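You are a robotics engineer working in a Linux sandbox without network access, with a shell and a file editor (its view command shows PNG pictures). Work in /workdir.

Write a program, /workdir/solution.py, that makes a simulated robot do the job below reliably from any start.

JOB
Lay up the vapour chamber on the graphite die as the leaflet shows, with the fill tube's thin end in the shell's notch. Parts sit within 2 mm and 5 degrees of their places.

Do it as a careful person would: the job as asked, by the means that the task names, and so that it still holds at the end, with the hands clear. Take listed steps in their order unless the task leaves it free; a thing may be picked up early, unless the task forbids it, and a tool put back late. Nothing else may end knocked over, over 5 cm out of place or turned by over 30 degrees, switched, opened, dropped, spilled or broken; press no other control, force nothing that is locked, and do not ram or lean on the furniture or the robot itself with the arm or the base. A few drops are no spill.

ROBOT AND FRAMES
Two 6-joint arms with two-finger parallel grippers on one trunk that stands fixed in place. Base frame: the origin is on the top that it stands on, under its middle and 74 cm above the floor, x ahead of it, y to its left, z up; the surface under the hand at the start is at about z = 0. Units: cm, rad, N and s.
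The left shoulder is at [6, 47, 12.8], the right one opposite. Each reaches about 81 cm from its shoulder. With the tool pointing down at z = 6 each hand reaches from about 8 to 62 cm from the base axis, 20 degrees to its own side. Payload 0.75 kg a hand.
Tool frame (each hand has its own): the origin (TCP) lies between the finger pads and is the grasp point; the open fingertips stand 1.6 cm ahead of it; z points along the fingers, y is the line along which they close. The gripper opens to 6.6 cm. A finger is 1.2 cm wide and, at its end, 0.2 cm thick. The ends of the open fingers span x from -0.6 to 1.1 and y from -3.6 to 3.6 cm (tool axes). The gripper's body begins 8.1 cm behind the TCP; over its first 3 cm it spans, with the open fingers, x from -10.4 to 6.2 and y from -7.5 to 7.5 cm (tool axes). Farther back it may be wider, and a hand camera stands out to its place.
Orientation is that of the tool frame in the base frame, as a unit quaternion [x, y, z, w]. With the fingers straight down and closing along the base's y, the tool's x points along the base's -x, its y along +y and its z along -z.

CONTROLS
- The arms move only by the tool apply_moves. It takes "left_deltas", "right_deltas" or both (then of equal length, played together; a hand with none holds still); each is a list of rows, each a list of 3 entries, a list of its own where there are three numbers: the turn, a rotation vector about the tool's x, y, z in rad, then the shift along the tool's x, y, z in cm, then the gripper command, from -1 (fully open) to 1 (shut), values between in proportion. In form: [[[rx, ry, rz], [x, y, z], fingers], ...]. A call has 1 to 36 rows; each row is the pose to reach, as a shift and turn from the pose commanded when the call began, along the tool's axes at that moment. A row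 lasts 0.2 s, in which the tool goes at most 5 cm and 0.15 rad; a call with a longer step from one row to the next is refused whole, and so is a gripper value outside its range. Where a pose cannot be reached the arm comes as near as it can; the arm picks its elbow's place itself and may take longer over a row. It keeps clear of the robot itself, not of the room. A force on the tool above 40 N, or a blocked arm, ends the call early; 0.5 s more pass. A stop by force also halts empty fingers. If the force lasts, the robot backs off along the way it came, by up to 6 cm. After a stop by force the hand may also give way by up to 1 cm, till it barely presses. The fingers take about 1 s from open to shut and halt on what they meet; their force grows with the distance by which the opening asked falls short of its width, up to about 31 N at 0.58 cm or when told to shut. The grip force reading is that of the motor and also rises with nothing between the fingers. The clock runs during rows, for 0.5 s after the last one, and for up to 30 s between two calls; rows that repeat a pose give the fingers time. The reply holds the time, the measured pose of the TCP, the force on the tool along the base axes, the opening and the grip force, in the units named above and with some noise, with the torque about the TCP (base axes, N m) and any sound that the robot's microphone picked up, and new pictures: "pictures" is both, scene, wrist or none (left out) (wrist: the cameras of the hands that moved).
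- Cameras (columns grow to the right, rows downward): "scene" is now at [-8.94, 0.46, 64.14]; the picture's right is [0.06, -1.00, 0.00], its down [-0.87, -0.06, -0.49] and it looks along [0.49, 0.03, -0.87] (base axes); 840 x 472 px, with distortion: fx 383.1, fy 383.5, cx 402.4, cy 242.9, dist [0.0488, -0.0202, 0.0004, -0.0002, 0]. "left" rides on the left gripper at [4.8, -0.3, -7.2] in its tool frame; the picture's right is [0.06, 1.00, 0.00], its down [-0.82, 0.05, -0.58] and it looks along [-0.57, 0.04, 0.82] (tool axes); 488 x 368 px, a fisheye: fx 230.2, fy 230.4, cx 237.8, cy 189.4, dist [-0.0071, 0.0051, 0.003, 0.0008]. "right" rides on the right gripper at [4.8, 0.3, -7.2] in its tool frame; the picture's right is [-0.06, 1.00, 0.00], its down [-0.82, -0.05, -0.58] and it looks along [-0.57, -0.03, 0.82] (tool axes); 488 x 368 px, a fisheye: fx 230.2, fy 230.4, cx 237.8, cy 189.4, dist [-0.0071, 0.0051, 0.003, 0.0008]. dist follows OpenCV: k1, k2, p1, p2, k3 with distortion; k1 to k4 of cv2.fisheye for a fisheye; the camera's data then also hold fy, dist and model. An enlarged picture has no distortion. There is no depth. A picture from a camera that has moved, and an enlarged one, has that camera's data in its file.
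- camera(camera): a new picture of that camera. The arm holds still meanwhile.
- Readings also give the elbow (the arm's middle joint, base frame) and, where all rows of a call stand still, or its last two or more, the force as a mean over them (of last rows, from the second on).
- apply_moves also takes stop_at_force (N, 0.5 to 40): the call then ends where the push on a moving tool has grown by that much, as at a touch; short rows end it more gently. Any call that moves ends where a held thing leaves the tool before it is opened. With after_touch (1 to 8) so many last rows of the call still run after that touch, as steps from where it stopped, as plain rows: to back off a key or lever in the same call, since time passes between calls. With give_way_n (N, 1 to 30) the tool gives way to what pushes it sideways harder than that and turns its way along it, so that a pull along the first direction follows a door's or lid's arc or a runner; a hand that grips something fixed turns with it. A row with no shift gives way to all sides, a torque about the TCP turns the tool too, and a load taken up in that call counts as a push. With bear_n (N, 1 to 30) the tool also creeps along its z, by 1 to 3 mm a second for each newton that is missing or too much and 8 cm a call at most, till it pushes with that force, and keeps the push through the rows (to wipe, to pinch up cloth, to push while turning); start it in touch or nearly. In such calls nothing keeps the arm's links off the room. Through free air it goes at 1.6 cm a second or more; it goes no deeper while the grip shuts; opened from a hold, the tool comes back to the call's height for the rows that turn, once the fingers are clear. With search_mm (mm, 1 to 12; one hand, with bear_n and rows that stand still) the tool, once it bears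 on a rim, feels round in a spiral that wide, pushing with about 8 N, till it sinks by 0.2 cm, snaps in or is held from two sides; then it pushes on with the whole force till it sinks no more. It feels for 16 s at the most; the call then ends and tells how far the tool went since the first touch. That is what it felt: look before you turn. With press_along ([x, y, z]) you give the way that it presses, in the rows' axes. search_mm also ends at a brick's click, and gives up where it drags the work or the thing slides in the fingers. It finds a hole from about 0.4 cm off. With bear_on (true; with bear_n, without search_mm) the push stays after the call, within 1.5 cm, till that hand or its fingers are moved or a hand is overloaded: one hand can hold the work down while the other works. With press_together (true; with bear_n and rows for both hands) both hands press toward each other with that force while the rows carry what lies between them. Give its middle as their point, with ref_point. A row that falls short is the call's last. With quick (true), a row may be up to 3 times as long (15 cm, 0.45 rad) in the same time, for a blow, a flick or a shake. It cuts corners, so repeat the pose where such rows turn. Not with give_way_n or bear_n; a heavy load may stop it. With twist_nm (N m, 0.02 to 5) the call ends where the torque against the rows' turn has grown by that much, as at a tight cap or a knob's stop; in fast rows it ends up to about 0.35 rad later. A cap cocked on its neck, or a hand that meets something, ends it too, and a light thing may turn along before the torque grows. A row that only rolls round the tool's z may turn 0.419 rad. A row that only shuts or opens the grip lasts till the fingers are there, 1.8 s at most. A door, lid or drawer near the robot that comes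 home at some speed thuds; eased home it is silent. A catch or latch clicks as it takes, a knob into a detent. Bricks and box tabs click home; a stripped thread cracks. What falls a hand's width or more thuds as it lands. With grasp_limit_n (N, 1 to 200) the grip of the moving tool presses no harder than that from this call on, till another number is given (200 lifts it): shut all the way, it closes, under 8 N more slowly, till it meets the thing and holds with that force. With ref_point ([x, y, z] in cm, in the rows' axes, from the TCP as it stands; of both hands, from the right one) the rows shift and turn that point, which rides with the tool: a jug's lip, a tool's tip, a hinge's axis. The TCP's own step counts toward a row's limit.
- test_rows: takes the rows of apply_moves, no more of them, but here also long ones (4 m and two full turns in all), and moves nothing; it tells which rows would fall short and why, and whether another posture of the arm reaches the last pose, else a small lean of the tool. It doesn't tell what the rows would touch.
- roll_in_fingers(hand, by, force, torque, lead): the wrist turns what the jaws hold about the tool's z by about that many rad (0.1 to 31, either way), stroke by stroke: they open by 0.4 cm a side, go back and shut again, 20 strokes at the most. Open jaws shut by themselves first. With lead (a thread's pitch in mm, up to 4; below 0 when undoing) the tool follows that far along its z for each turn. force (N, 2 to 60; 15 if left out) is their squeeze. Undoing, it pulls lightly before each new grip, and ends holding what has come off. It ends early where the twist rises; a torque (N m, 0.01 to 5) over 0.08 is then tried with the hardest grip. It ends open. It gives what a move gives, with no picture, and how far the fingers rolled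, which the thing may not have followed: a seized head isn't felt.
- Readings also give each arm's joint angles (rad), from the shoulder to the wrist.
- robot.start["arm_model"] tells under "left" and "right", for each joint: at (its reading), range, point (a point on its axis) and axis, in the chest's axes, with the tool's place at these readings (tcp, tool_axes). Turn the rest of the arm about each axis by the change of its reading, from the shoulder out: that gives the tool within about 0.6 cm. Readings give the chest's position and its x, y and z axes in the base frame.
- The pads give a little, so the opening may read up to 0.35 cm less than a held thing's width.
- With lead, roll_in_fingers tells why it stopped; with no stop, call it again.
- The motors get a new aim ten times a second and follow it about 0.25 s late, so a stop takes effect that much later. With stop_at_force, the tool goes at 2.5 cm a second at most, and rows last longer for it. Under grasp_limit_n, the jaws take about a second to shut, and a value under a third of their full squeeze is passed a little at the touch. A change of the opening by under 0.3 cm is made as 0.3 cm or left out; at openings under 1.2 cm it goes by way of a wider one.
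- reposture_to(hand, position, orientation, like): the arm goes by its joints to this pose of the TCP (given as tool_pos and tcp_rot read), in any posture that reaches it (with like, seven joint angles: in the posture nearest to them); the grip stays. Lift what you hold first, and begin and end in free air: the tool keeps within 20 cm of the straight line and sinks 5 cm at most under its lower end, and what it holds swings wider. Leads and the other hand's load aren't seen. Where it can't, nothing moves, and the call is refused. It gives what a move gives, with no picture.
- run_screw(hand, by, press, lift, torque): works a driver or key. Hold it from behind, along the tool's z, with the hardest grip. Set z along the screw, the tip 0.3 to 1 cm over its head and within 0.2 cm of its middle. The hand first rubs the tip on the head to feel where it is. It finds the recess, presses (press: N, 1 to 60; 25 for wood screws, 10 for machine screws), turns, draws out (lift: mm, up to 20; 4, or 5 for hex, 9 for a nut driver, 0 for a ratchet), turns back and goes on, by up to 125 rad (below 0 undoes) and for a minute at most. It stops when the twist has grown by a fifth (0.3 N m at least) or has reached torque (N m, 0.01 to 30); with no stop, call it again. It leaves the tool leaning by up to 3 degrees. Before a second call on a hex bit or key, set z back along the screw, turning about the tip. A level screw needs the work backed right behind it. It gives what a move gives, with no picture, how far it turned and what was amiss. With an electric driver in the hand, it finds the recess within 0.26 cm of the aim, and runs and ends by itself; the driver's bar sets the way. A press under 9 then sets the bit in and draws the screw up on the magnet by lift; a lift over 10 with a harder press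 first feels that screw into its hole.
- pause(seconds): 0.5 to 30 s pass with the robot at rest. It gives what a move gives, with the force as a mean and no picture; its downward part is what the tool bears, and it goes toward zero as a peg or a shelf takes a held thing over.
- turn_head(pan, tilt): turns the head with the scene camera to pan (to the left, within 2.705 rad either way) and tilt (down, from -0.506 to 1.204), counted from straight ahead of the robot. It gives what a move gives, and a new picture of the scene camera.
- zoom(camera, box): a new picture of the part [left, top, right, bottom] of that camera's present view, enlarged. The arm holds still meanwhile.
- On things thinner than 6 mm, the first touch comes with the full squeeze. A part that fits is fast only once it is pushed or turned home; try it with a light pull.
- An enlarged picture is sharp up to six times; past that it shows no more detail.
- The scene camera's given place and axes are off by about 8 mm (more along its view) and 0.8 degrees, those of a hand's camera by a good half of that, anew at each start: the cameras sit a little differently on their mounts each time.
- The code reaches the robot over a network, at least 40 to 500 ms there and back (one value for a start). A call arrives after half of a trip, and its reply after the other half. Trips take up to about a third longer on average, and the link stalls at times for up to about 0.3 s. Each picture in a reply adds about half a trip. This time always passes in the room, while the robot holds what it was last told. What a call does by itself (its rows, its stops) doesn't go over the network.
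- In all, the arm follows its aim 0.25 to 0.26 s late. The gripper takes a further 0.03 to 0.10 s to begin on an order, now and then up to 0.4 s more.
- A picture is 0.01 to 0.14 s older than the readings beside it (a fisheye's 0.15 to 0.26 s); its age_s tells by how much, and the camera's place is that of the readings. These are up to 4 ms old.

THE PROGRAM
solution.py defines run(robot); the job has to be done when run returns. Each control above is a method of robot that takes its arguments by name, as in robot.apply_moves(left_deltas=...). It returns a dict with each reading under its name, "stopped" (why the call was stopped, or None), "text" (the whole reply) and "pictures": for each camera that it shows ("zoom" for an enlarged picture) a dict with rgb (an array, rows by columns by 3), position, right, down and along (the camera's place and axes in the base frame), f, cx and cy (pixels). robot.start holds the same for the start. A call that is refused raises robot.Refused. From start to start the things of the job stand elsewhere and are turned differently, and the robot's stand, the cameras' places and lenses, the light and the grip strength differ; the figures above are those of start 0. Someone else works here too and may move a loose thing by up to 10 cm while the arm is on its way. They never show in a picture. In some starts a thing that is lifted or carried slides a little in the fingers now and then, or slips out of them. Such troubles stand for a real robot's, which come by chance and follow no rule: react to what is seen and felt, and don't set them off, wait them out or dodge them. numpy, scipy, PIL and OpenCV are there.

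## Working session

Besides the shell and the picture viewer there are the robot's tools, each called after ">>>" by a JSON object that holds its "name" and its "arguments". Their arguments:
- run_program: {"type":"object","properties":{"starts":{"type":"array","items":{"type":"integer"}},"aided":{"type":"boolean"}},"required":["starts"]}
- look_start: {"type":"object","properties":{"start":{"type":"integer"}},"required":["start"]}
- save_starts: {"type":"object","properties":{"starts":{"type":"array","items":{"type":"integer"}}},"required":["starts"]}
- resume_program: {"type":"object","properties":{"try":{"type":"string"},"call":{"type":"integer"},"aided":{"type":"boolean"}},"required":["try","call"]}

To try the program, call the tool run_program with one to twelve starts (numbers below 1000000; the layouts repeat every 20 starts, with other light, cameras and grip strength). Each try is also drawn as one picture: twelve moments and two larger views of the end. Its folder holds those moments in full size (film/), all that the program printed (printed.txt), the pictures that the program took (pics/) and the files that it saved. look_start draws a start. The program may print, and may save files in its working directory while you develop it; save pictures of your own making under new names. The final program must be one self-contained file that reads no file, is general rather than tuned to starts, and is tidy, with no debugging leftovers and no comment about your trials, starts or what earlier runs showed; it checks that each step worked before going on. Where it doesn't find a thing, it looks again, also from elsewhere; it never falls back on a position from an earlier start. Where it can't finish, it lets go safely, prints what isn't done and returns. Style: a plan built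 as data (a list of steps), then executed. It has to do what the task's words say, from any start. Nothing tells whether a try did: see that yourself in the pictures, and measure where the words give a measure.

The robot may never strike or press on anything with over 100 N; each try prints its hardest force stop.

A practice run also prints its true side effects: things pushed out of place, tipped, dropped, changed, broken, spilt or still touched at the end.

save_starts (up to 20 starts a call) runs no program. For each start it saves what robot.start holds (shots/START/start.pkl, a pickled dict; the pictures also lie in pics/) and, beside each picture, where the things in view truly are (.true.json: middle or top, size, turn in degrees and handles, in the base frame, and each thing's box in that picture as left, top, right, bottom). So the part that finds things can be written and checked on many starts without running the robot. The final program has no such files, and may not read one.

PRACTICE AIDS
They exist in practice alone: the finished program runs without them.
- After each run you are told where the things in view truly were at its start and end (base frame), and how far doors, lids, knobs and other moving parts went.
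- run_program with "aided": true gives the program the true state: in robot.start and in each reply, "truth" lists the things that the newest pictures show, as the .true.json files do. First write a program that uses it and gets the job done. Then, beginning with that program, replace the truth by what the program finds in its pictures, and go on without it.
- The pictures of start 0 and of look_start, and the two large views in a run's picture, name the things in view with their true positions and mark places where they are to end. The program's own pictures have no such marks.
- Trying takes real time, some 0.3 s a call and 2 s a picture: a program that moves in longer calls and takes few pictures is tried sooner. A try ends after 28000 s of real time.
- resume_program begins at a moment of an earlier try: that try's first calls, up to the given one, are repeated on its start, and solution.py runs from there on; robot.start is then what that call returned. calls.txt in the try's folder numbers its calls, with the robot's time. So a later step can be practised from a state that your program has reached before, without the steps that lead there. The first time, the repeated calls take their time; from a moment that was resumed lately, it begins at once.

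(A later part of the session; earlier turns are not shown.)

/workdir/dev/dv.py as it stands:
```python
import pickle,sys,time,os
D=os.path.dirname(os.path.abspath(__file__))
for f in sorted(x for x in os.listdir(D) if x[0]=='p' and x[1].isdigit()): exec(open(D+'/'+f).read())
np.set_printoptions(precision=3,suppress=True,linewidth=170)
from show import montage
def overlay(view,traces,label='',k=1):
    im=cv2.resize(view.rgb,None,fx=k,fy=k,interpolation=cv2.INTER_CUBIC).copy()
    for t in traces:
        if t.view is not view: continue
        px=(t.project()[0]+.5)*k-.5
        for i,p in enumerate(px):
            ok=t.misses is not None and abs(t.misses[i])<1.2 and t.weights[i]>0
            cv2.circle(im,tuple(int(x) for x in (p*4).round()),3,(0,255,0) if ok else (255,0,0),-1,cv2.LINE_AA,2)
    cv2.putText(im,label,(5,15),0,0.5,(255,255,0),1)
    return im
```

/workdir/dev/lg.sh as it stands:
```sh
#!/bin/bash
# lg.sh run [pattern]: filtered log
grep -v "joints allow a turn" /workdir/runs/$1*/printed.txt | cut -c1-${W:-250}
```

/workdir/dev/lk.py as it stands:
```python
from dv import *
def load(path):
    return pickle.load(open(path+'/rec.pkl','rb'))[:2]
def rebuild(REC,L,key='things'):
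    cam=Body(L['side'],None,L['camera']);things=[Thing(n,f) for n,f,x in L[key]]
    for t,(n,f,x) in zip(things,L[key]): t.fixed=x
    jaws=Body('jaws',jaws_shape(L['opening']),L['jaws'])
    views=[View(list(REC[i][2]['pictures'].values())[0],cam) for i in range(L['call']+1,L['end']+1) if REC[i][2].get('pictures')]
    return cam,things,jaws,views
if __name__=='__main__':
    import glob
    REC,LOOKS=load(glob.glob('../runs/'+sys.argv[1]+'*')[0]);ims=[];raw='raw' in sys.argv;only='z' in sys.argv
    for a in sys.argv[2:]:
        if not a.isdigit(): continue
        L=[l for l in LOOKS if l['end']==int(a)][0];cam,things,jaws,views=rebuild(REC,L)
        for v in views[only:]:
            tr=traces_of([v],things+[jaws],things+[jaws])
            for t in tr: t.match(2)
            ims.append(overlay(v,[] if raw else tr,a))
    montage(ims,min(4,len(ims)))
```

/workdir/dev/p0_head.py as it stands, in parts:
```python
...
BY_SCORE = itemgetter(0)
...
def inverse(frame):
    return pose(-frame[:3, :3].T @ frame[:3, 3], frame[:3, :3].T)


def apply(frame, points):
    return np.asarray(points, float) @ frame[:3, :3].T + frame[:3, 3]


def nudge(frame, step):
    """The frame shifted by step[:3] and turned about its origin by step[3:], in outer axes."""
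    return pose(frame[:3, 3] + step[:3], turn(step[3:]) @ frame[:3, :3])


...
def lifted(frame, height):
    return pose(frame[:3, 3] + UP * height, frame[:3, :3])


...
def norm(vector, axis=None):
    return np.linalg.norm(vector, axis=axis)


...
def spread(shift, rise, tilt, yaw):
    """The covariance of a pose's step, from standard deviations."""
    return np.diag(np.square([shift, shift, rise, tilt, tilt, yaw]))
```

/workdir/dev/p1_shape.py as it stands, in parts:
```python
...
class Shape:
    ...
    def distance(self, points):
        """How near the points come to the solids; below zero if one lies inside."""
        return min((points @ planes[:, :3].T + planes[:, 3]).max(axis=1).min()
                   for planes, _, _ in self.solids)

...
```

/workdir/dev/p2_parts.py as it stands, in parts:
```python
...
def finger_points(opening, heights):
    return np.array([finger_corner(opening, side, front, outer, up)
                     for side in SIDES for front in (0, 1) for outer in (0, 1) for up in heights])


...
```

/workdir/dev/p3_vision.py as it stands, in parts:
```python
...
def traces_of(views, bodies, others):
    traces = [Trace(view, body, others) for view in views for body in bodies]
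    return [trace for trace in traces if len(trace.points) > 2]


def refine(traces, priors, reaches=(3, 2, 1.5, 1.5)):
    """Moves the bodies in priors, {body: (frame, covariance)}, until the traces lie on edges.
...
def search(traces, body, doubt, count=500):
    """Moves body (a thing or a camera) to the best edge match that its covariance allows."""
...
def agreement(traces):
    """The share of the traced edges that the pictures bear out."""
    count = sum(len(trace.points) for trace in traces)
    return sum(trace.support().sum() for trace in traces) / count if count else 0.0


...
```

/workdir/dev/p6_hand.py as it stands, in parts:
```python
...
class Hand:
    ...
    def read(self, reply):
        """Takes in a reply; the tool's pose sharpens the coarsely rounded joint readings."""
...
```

```bash
cd /workdir/dev; export OMP_NUM_THREADS=1 OPENBLAS_NUM_THREADS=1; python lk.py 017_start10 350 361 548 ; cat > t7.py <<'E'
from lk import *
REC,LOOKS=load('../runs/017_start10')
for c in (350,361,548):
    L=[l for l in LOOKS if l['end']==c][0];cam,things,jaws,views=rebuild(REC,L)
    die=things[0];ring=things[-1];print(c,ring.position,'in die',apply(inverse(die.frame),[ring.position]),'jaws',apply(inverse(die.frame),[jaws.position]),(inverse(die.frame)@jaws.frame)[:3,:3].T.round(2).tolist(),L['opening'])
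    for dz in (0,-0.4,-0.8,-1.2):
        P=apply(inverse(die.frame)@lifted(jaws.frame,dz),finger_points(L['opening'],np.arange(0,5,0.3)))
        print('   ',dz,round(die.shape.distance(P),2))
E
python t7.py
```

```text
350 [ 26.152 -10.009   0.468] in die [[10.01  -4.43   0.464]] jaws [[10.151 -4.373  4.086]] [[0.65, -0.65, -0.39], [-0.71, -0.7, -0.01], [-0.27, 0.28, -0.92]] 2.64
    0 1.73
    -0.4 1.33
    -0.8 0.93
    -1.2 0.91
361 [ 26.138 -10.047   0.183] in die [[10.047 -4.445  0.179]] jaws [[ 9.997 -4.462  1.671]] [[0.65, -0.65, -0.39], [-0.71, -0.7, -0.01], [-0.27, 0.28, -0.92]] 2.67
    0 0.12
    -0.4 0.04
    -0.8 -0.05
    -1.2 -0.14
548 [ 26.17  -10.      0.308] in die [[10.    -4.412  0.304]] jaws [[10.367 -4.638  2.023]] [[-0.68, 0.69, 0.25], [0.71, 0.7, -0.04], [-0.2, 0.15, -0.97]] 2.64
    0 0.46
    -0.4 0.43
    -0.8 0.35
    -1.2 0.27
```

View /tmp/v.png

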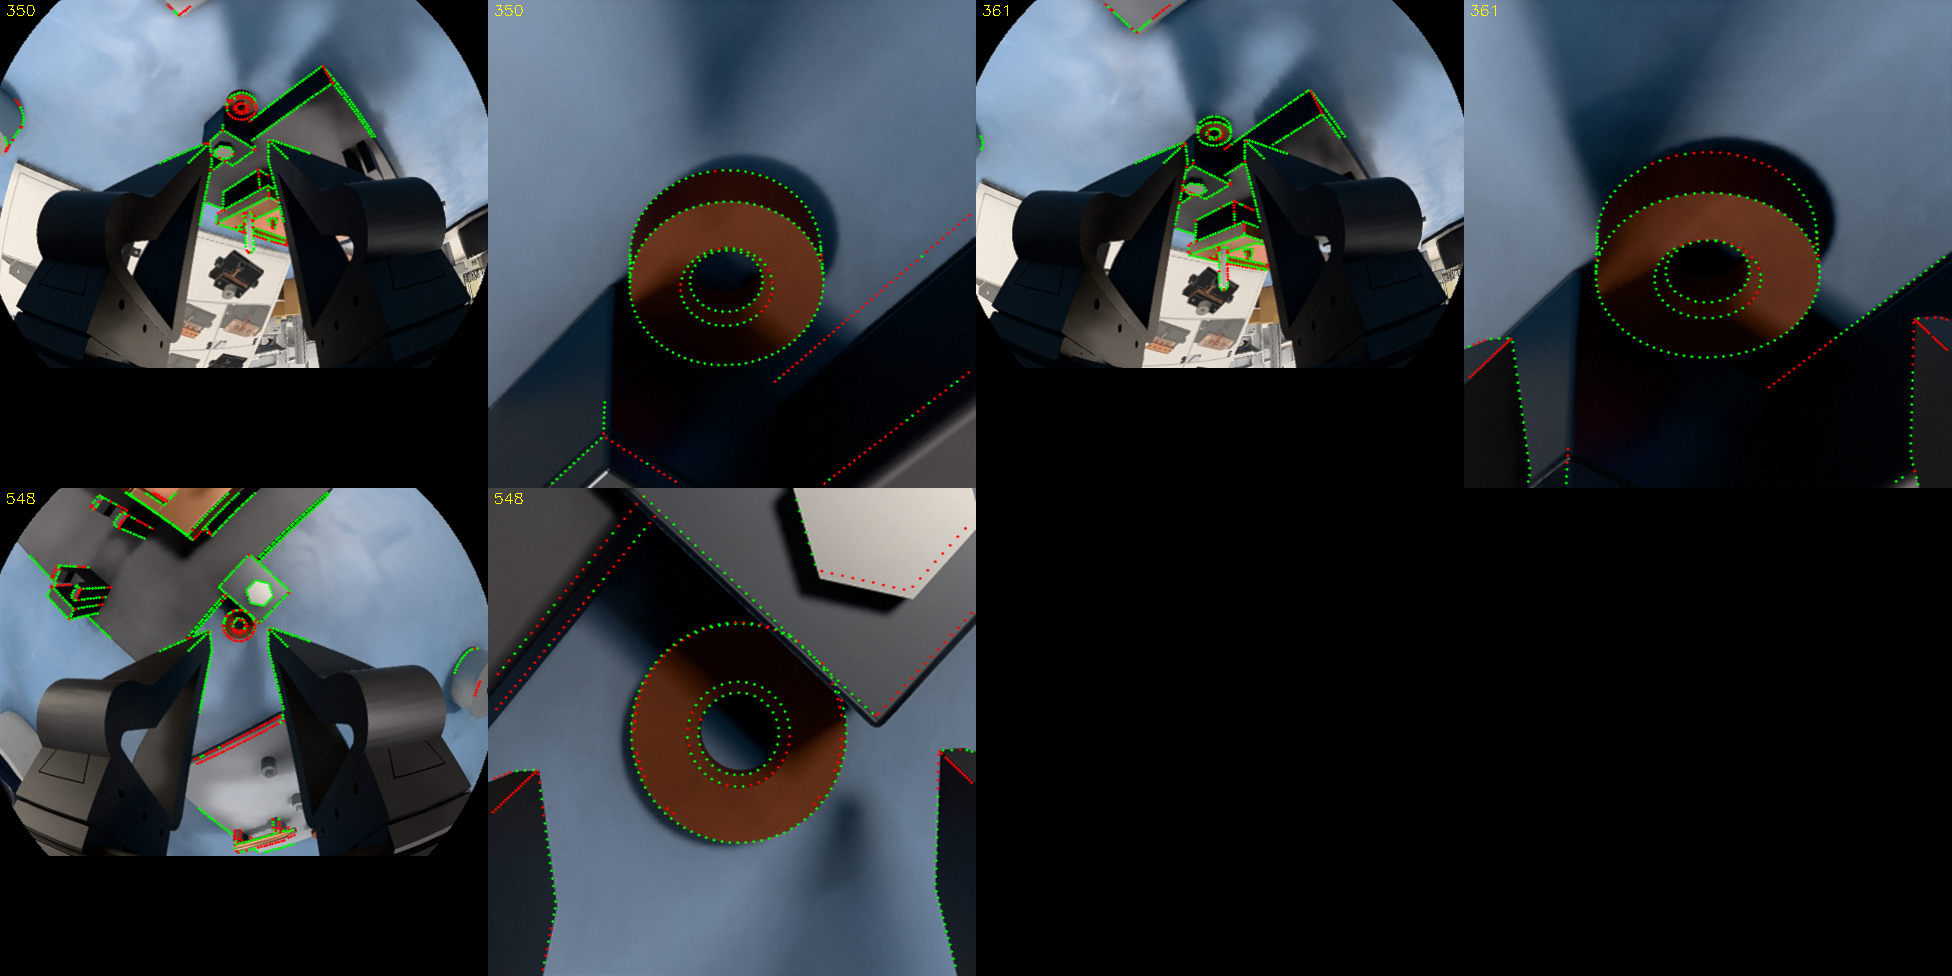

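```bash
cd /workdir/dev; export OMP_NUM_THREADS=1 OPENBLAS_NUM_THREADS=1; W=215 ./lg.sh 017_start4 | grep -v "stops so far" | sed -n '/^\[52 /,/^\[120 /p' | grep -vE "thing|cand|fit " | cut -c1-215 | head -60; python - <<'E'
import pickle,re,glob,numpy as np
for d in sorted(glob.glob('/workdir/runs/01[57]*')):
    REC=pickle.load(open(d+'/rec.pkl','rb'))[0];F=[]
    for m in re.finditer(r'\[(\d+) \d+\]    stroke \[([-\d. ]+)\]',open(d+'/printed.txt').read()):
        n,k,o=REC[int(m[1])];s=list(k)[0].split('_')[0];z=float(m[2].split()[2]);F.append((o[s+'_wrist_force'][2],z))
    F=np.array(F);ok=F[:,1]<2;print(d[-11:],'free: pct',np.percentile(F[ok,0],[1,50,99,100]).round(),'short:',[(round(a),round(b)) for a,b in F[~ok] if a>9])
E
```

```text
[52 85] look l [28.69 18.92 12.36] innov [-0.   2.5  2.7] mm [-0.   0.8  0.5] deg  ribb:0.27 wick:0.05 shel:0.55  7.9s
[52 85]       way round own, twin [40.28 27.51]
[52 85] PICK shell left cost 1.32 tips [0.  0.  0.1] [ 0.2  -0.   -0.98] at [28.77 19.1   1.91] tilt 14 STRAY
[55 91] look l [28.84 18.94 11.79] innov [-0.6 -1.2 -0.7] mm [-0.1  0.1 -0.7] deg  ribb:0.22 wick:0.47 shel:0.55  5.8s
[55 91]       way round own, twin [37.65 28.03]
[58 96] look l [28.74 18.95  7.49] innov [0.1 0.1 2.7] mm [-0.  -0.5 -0.1] deg  ribb:0.03 wick:0.08 shel:0.55  4.8s
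[58 96]       way round own, twin [45.26 31.81]
[59 101]    stroke [-0.5 -0.2  0.4] mm [ 0.1 -0.  -0.2] deg
[61 101] look l [28.71 18.89  3.4 ] innov [-0.  -0.1 -3.2] mm [ 0.1  0.7 -0. ] deg  ribb:0.01 wick:0.17 shel:0.53  1.6s
[61 101]       way round own, twin [35.36 20.08]
[62 104]    stroke [-0.1  0.1 -0.5] mm [-0.4  0.  -0.1] deg
[66 109]    grip 0.0 -> 5.16 22.3 [ 0.  -0.7 -0.1] mm [-0.2  0.   0. ] deg
[66 109] PLACE shell on the die's pins [40.48  0.55  3.4 ]
[67 111]    shift 7.53 [ 0.7 -0.8 73.9] mm [0.1 0.  0. ] deg F [0.6, -0.6, -7.1]
[70 113] look l [34.12  0.61  8.51] innov [ 3.2  2.5 -3.4] mm [0.5 0.1 0.2] deg  die:0.31 shel:0.52 hold [ 0.09 -0.   -0.47] d [-0.4 -0.   0.3] mm [ 0.2  0.3 -0.2] deg MISS [-63.6   2.3  55.5] mm [0.9 0.3 0.4] deg 1
[72 116]    stroke [ 0.6  1.9 -1.3] mm [0.2 0.2 0.1] deg
[74 116] look l [40.64  0.19  7.76] innov [ 1.1 -3.6  4. ] mm [-0.9 -0.2  0.2] deg  die:0.21 shel:0.48 hold [ 0.08  0.   -0.51] d [-0.1  0.1 -0.4] mm [ 0.1 -0.5 -0.1] deg MISS [ 1.7 -1.7 48.4] mm [-1.1  0.1  0.3] de
[75 119]    stroke [-1.3 -1.2  2.1] mm [-0.1  0.1 -0.2] deg
[76 120]    stroke [-1.6 -2.1  2. ] mm [-0.1  0.1  0.1] deg
[77 122]    stroke [-1.6 -1.8  1.8] mm [-0.1 -0.1 -0.2] deg
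[78 124]    stroke [ 1.8  2.7 -2.7] mm [0.5 0.3 0.3] deg
[79 126]    stroke [-2.2 -2.2  1.7] mm [-0.1 -0.2 -0.1] deg
[80 128]    stroke [ 1.8  2.2 -3.9] mm [ 0.6 -0.  -0. ] deg
[81 129]    stroke [-2.  -2.2  1.5] mm [-0.2  0.1 -0.1] deg
[82 131]    stroke [-2.  -1.2  1.3] mm [-0.1  0.3 -0. ] deg
[83 133]    stroke [ 1.9  1.9 -2.4] mm [ 0.2 -0.2  0.5] deg
[84 135]    stroke [-1.1 -1.1  1.2] mm [-0.2  0.2 -0.1] deg
[85 137]    stroke [-2.  -1.7  1.2] mm [-0.1 -0.1 -0.2] deg
[86 138]    stroke [ 2.4  1.9 -1.9] mm [0.2 0.1 0.2] deg
[87 140]    stroke [-1.9 -2.7  1. ] mm [-0.2 -0.1 -0.2] deg
[88 142]    stroke [-2.5 -1.6  1. ] mm [ 0.  -0.1 -0.2] deg
[89 144]    stroke [ 1.9  2.  -2.7] mm [ 0.2 -0.   0.2] deg
[90 146]    stroke [-1.6 -1.4  0.9] mm [-0.2  0.1 -0.2] deg
shell on the die's pins: the left hand does not come to rest where it should
[90 146] RECOVER {'keep_hold': True}
[92 148]    shift 5.30 [ 0.3 -0.3 48.9] mm [ 0.1  0.1 -0. ] deg F [-9.9, 12.8, -6.2]
[93 149] TRUTH shell [([39.6, -0.2, 11.2], -90.0, 1)]
[93 149] PLACE shell on the die's pins [40.48  0.55  3.4 ]
[96 150] look l [33.84  0.32  8.21] innov [-0.4  0.7 -0.6] mm [ 0.3 -0.   0. ] deg  hold [ 0.08  0.   -0.57] d [ 0.1  0.  -0.7] mm [-0.6  0.1 -0. ] deg MISS [-66.3  -0.4  53.6] mm [ 0.8 -0.4  0.2] deg 1.6s
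shell on the die's pins: the die is not where it was
[96 150] RECOVER {'keep_hold': False}
[98 154]    shift 3.82 [ 0.5 -1.2 31.9] mm [ 0.5  0.4 -0.2] deg F [1.6, -1.0, -8.6]
[99 155]    shift 0.63 [ 0.7 -0.   6.7] mm [ 0.  -0.1 -0.1] deg F [-4.0, 8.2, -6.8]
[101 156]    shift 0.79 [ 0.4 -0.6 10.3] mm [-0.  -0.  -0.2] deg F [-6.0, 8.2, -5.8]
[104 161]    stroke [-0.4 -1.  -0.3] mm [0.1 0.1 0.1] deg
[104 161] LET GO [28.68 18.79  1.97]
[106 164]    grip 6.3 -> 6.26 0.0 [0.3 0.  1.3] mm [-0.   0.  -0.2] deg
[107 165]    shift 6.31 [ 1.  -1.6 64.7] mm [-0.2 -0.3  0.2] deg F [0.2, -1.0, -4.6]
[109 168]    grip 6.6 -> 6.56 0.0 [0.1 0.4 0.5] mm [ 0.1 -0.  -0. ] deg
[110 169]    shift 3.95 [ 1.2 -1.4 41.7] mm [-0.3 -0.3  0.1] deg F [-0.4, -0.6, -5.7]
015_start11 free: pct [-0.  4.  5.  5.] short: []
/015_start2 free: pct [-3.  3.  5.  6.] short: []
/015_start7 free: pct [-2.  2.  5.  5.] short: []
/015_start9 free: pct [-2.  3.  5.  5.] short: []
017_start10 free: pct [-1.  3.  8. 10.] short: [(14, 10), (19, 10), (24, 10), (27, 10), (16, 10), (29, 8), (28, 3), (29, 3), (26, 3), (22, 4), (25, 4), (30, 5), (36, 6)]
/017_start4 free: pct [-1.  4. 10. 14.] short: [(10, 2), (10, 2), (11, 2), (16, 6), (16, 5), (18, 5), (19, 4)]
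/017_start6 free: pct [1. 4. 8. 8.] short: [(11, 3), (11, 2), (12, 2), (16, 11), (23, 11), (27, 11), (30, 11), (12, 3), (12, 3), (14, 4), (13, 4), (11, 4), (11, 4), (12, 5), (11, 4), (11, 4)]
/017_start8 free: pct [-0.  3.  5.  5.] short: [(15, 11), (18, 11), (22, 10), (26, 11), (13, 10), (18, 10), (20, 10), (25, 10), (12, 7), (15, 7), (19, 7), (17, 6), (12, 8), (16, 7), (17, 7), (20, 7), (13, 8), (18, 8), (20, 8), (22, 8), (10, 12), (19, 12), (24, 12), (23, 12)]
```

```bash
cd /workdir/dev; export OMP_NUM_THREADS=1 OPENBLAS_NUM_THREADS=1; python lk.py 017_start4 70 74 96 635
```

```text
Traceback (most recent call last):
  File "/workdir/dev/lk.py", line 15, in <module>
    L=[l for l in LOOKS if l['end']==int(a)][0];cam,things,jaws,views=rebuild(REC,L)
      ~~~~~~~~~~~~~~~~~~~~~~~~~~~~~~~~~~~~~~^^^
IndexError: list index out of range
```

View /tmp/v.png

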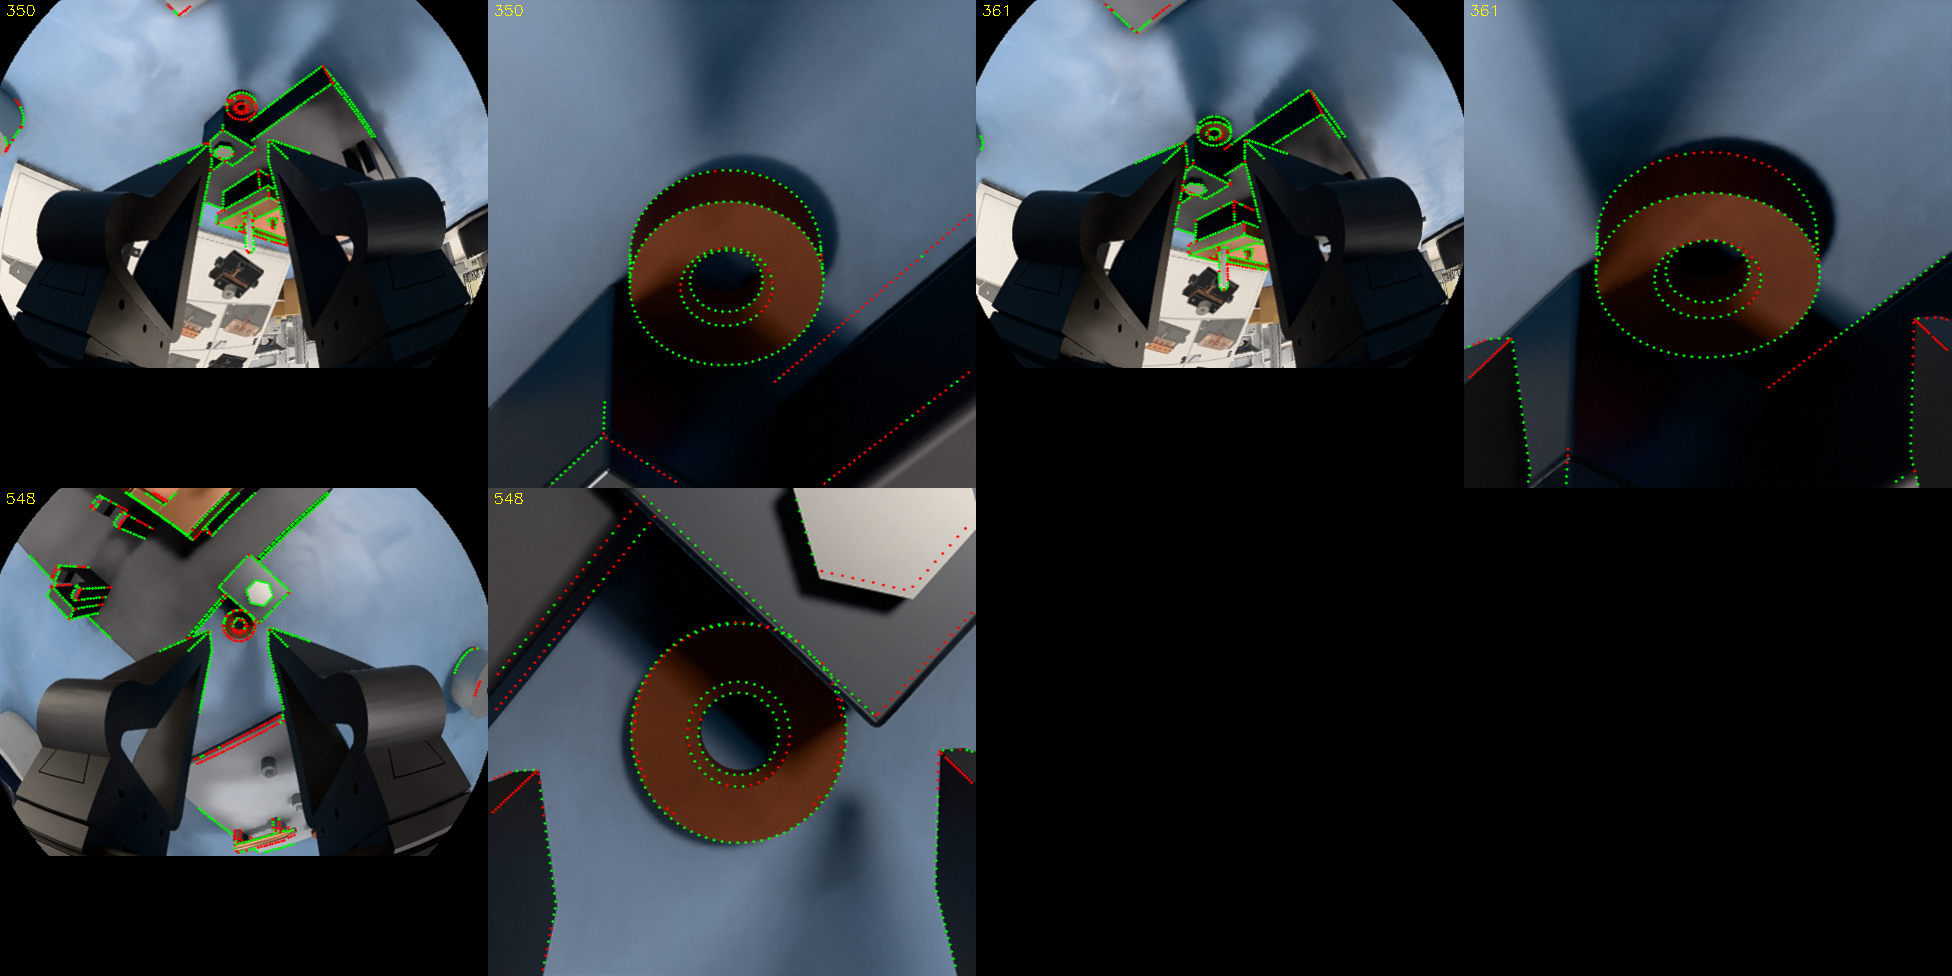

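```bash
cd /workdir/dev; export OMP_NUM_THREADS=1 OPENBLAS_NUM_THREADS=1; python lk.py 017_start4 70 74 96 && python -c "
import cv2;im=cv2.imread('/tmp/v.png');print(im.shape)"
```

```text
(976, 1952, 3)
```

View /tmp/v.png

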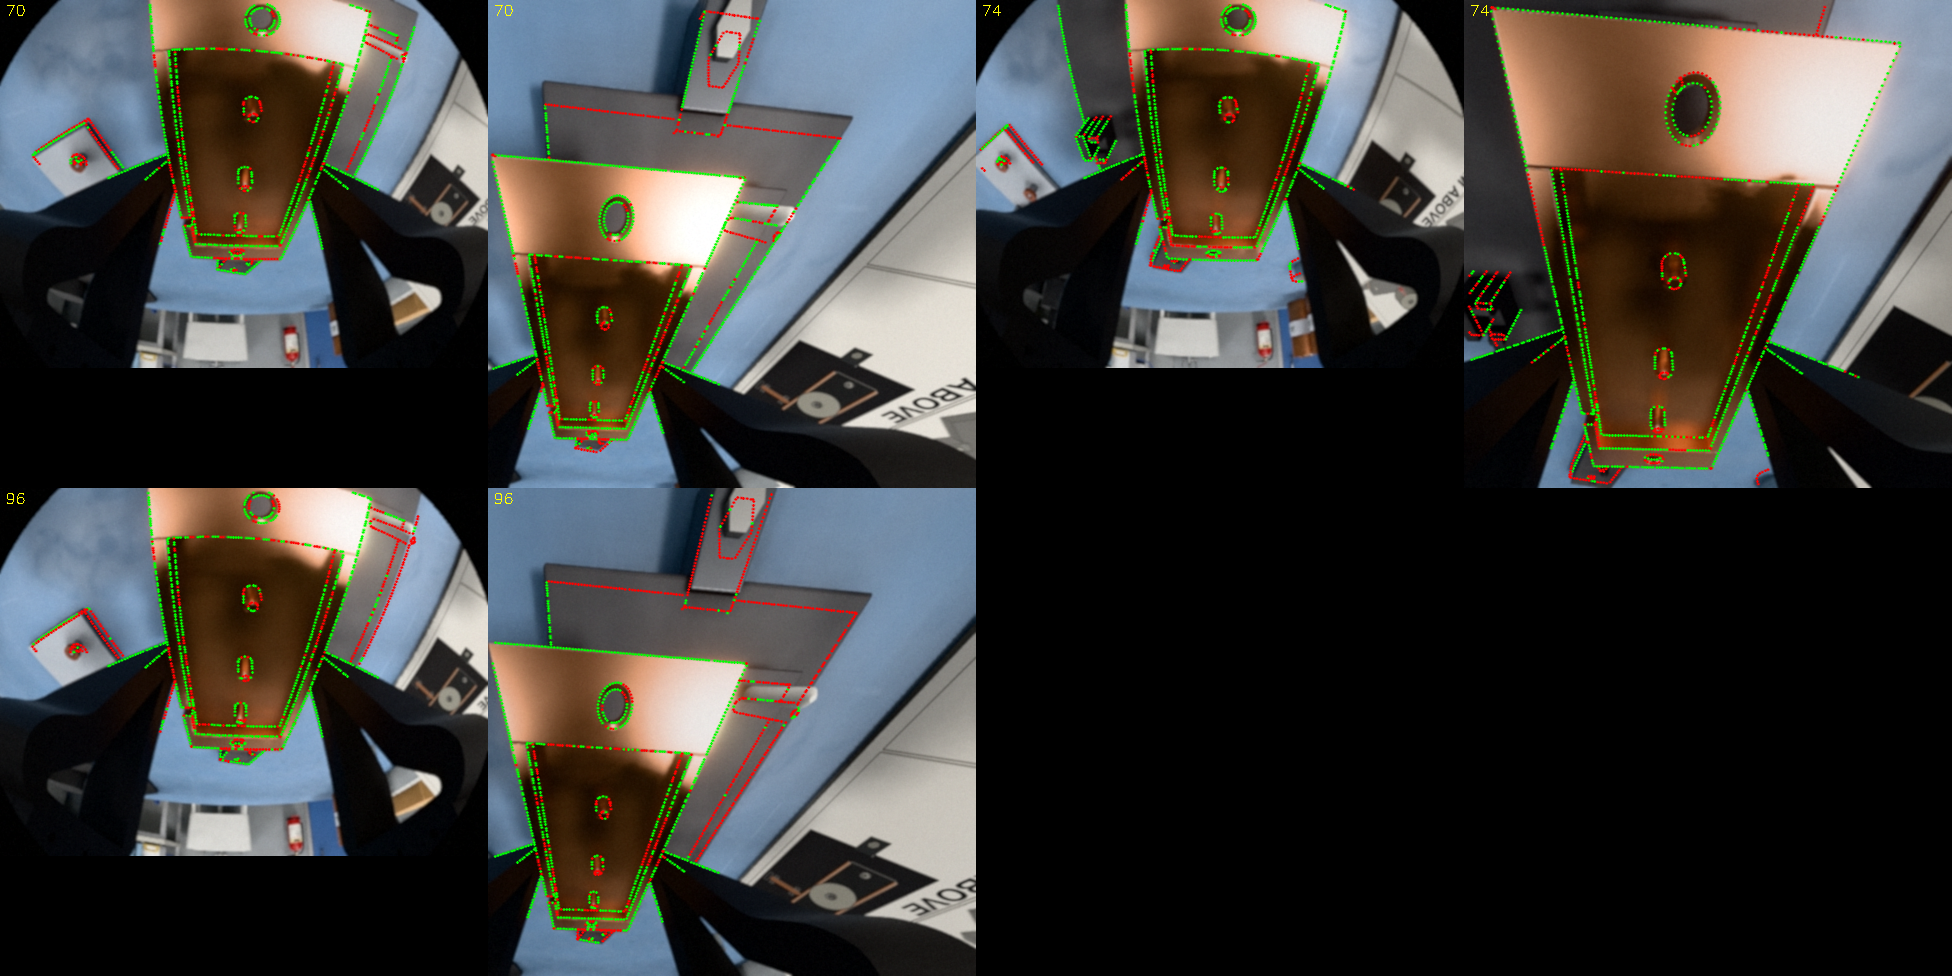

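```bash
cd /workdir/dev; export OMP_NUM_THREADS=1 OPENBLAS_NUM_THREADS=1; cat > t8.py <<'E'
from lk import *
import glob,re
# rebuild the arm filter from recorded looks (approximately) is too slow: use recorded expected pose and a set doubt
def variants(cam,things,jaws,views,held,exp,doubt):
    whole,close=views[0],views[-1];marks=[t for t in things if t.fixed];every=[t for t in things if t is not held]
    rel=[(b,inverse(cam.frame)@b.frame) for b in [jaws]+([held] if held else [])];start=cam.frame
    def traces(*v,of=marks):
        for b,r in rel: b.frame=cam.frame@r
        return traces_of(v,of,things+[jaws])
    pri={cam:(exp,doubt)};out=[]
    for k in range(4):
        cam.frame=exp
        search([traces(whole),traces(whole,close),traces(whole,of=every),traces(whole,close,of=every)][k],cam,2*doubt)
        refine(traces(whole),pri)
        search(traces(whole,close),cam,spread(0.05,0.05,0.003,0.003))
        f=traces(whole,close);refine(f,pri);out.append((agreement(f),(cam.frame@rel[0][1])[:3,3]))
    cam.frame=start;traces(whole)
    return out
rng=np.random.default_rng(1);D=spread(0.4,0.35,0.01,0.01);tot=np.zeros(4);n=0
for d in sorted(sum([glob.glob('../runs/%s*'%a) for a in sys.argv[1:]],[])):
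    REC,LOOKS=load(d);prev=None
    for i,L in enumerate(LOOKS):
        if L['held'] is None: continue
        first=LOOKS[i-1]['held'] is None
        if not first or L['things'][L['held']][0] in('ring','tube'): continue
        cam,things,jaws,views=rebuild(REC,L);held=things[L['held']]
        if len(views)<2: continue
        res=[]
        for rep in range(2):
            exp=L['expected'] if rep==0 else nudge(cam.frame,np.linalg.cholesky(D)@rng.normal(size=6))
            res.append(variants(cam,things,jaws,views,held,exp,D))
        best=max(sum(res,[]),key=BY_SCORE);E=np.array([[norm(p-best[1]) for a,p in r] for r in res]);tot+=(E>0.15).sum(0);n+=len(E)
        print(d[8:],L['end'],held.name,'best %.2f'%best[0],'orig off %.1f'%(10*norm(L['jaws'][:3,3]-best[1])),(E*10).round().astype(int).tolist(),flush=True)
print(tot,n)
E
(python t8.py 015 > /tmp/a.txt &  python t8.py 017 > /tmp/b.txt; wait); cat /tmp/a.txt /tmp/b.txt
```

```text
015_start11 32 shell best 0.63 orig off 0.1 [[0, 0, 0, 0], [1, 1, 1, 1]]
015_start11 77 wick best 0.60 orig off 0.0 [[0, 0, 0, 0], [0, 0, 0, 0]]
015_start11 266 sheet best 0.65 orig off 0.3 [[0, 0, 0, 0], [0, 0, 0, 0]]
015_start11 312 block best 0.63 orig off 0.1 [[0, 0, 0, 0], [0, 0, 0, 0]]
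015_start11 354 weight best 0.54 orig off 0.1 [[0, 1, 0, 0], [0, 0, 0, 0]]
015_start2 33 shell best 0.62 orig off 0.6 [[1, 1, 1, 1], [0, 2, 0, 2]]
015_start2 84 wick best 0.59 orig off 0.0 [[0, 0, 0, 0], [0, 0, 0, 0]]
015_start2 322 sheet best 0.55 orig off 0.3 [[0, 0, 0, 0], [0, 0, 0, 0]]
015_start2 364 block best 0.55 orig off 0.6 [[0, 0, 0, 0], [0, 0, 0, 0]]
015_start2 411 weight best 0.46 orig off 0.1 [[0, 0, 0, 0], [0, 0, 0, 0]]
015_start7 32 shell best 0.60 orig off 0.6 [[0, 0, 0, 0], [0, 1, 0, 0]]
015_start7 96 wick best 0.63 orig off 0.0 [[0, 0, 0, 0], [0, 0, 0, 0]]
015_start7 282 sheet best 0.55 orig off 0.1 [[0, 0, 0, 0], [0, 0, 0, 0]]
015_start7 326 block best 0.58 orig off 1.9 [[2, 2, 2, 2], [0, 0, 1, 0]]
015_start7 372 weight best 0.51 orig off 0.1 [[0, 0, 0, 0], [0, 0, 0, 0]]
015_start9 33 shell best 0.67 orig off 0.2 [[0, 0, 0, 0], [0, 0, 0, 0]]
015_start9 77 wick best 0.58 orig off 0.1 [[0, 0, 0, 0], [0, 0, 0, 0]]
015_start9 270 sheet best 0.63 orig off 0.1 [[0, 0, 0, 0], [0, 0, 0, 0]]
015_start9 316 block best 0.69 orig off 0.4 [[0, 0, 0, 0], [1, 1, 1, 1]]
015_start9 378 weight best 0.49 orig off 0.0 [[0, 0, 0, 0], [0, 0, 0, 0]]
[1. 2. 1. 2.] 40
017_start10 95 shell best 0.59 orig off 1.2 [[1, 1, 1, 1], [1, 2, 0, 0]]
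017_start10 186 wick best 0.65 orig off 0.0 [[0, 0, 1, 0], [0, 0, 0, 0]]
017_start4 70 shell best 0.51 orig off 4.9 [[6, 0, 6, 0], [5, 0, 5, 0]]
017_start4 154 shell best 0.47 orig off 5.6 [[6, 1, 6, 1], [6, 0, 6, 1]]
017_start4 279 shell best 0.49 orig off 2.3 [[0, 0, 0, 0], [11, 2, 5, 2]]
017_start4 367 wick best 0.55 orig off 0.1 [[0, 0, 0, 0], [0, 0, 0, 0]]
017_start6 88 shell best 0.56 orig off 0.1 [[2, 2, 2, 2], [0, 0, 0, 0]]
017_start6 171 wick best 0.55 orig off 0.1 [[0, 0, 0, 0], [0, 0, 0, 0]]
017_start6 719 sheet best 0.56 orig off 0.4 [[0, 0, 0, 0], [1, 1, 1, 1]]
017_start6 826 block best 0.60 orig off 0.8 [[1, 1, 1, 1], [1, 0, 1, 1]]
017_start8 63 shell best 0.68 orig off 0.1 [[0, 0, 0, 0], [0, 0, 0, 0]]
017_start8 146 wick best 0.66 orig off 0.0 [[0, 0, 0, 0], [0, 0, 0, 0]]
[6. 3. 6. 2.] 24
```

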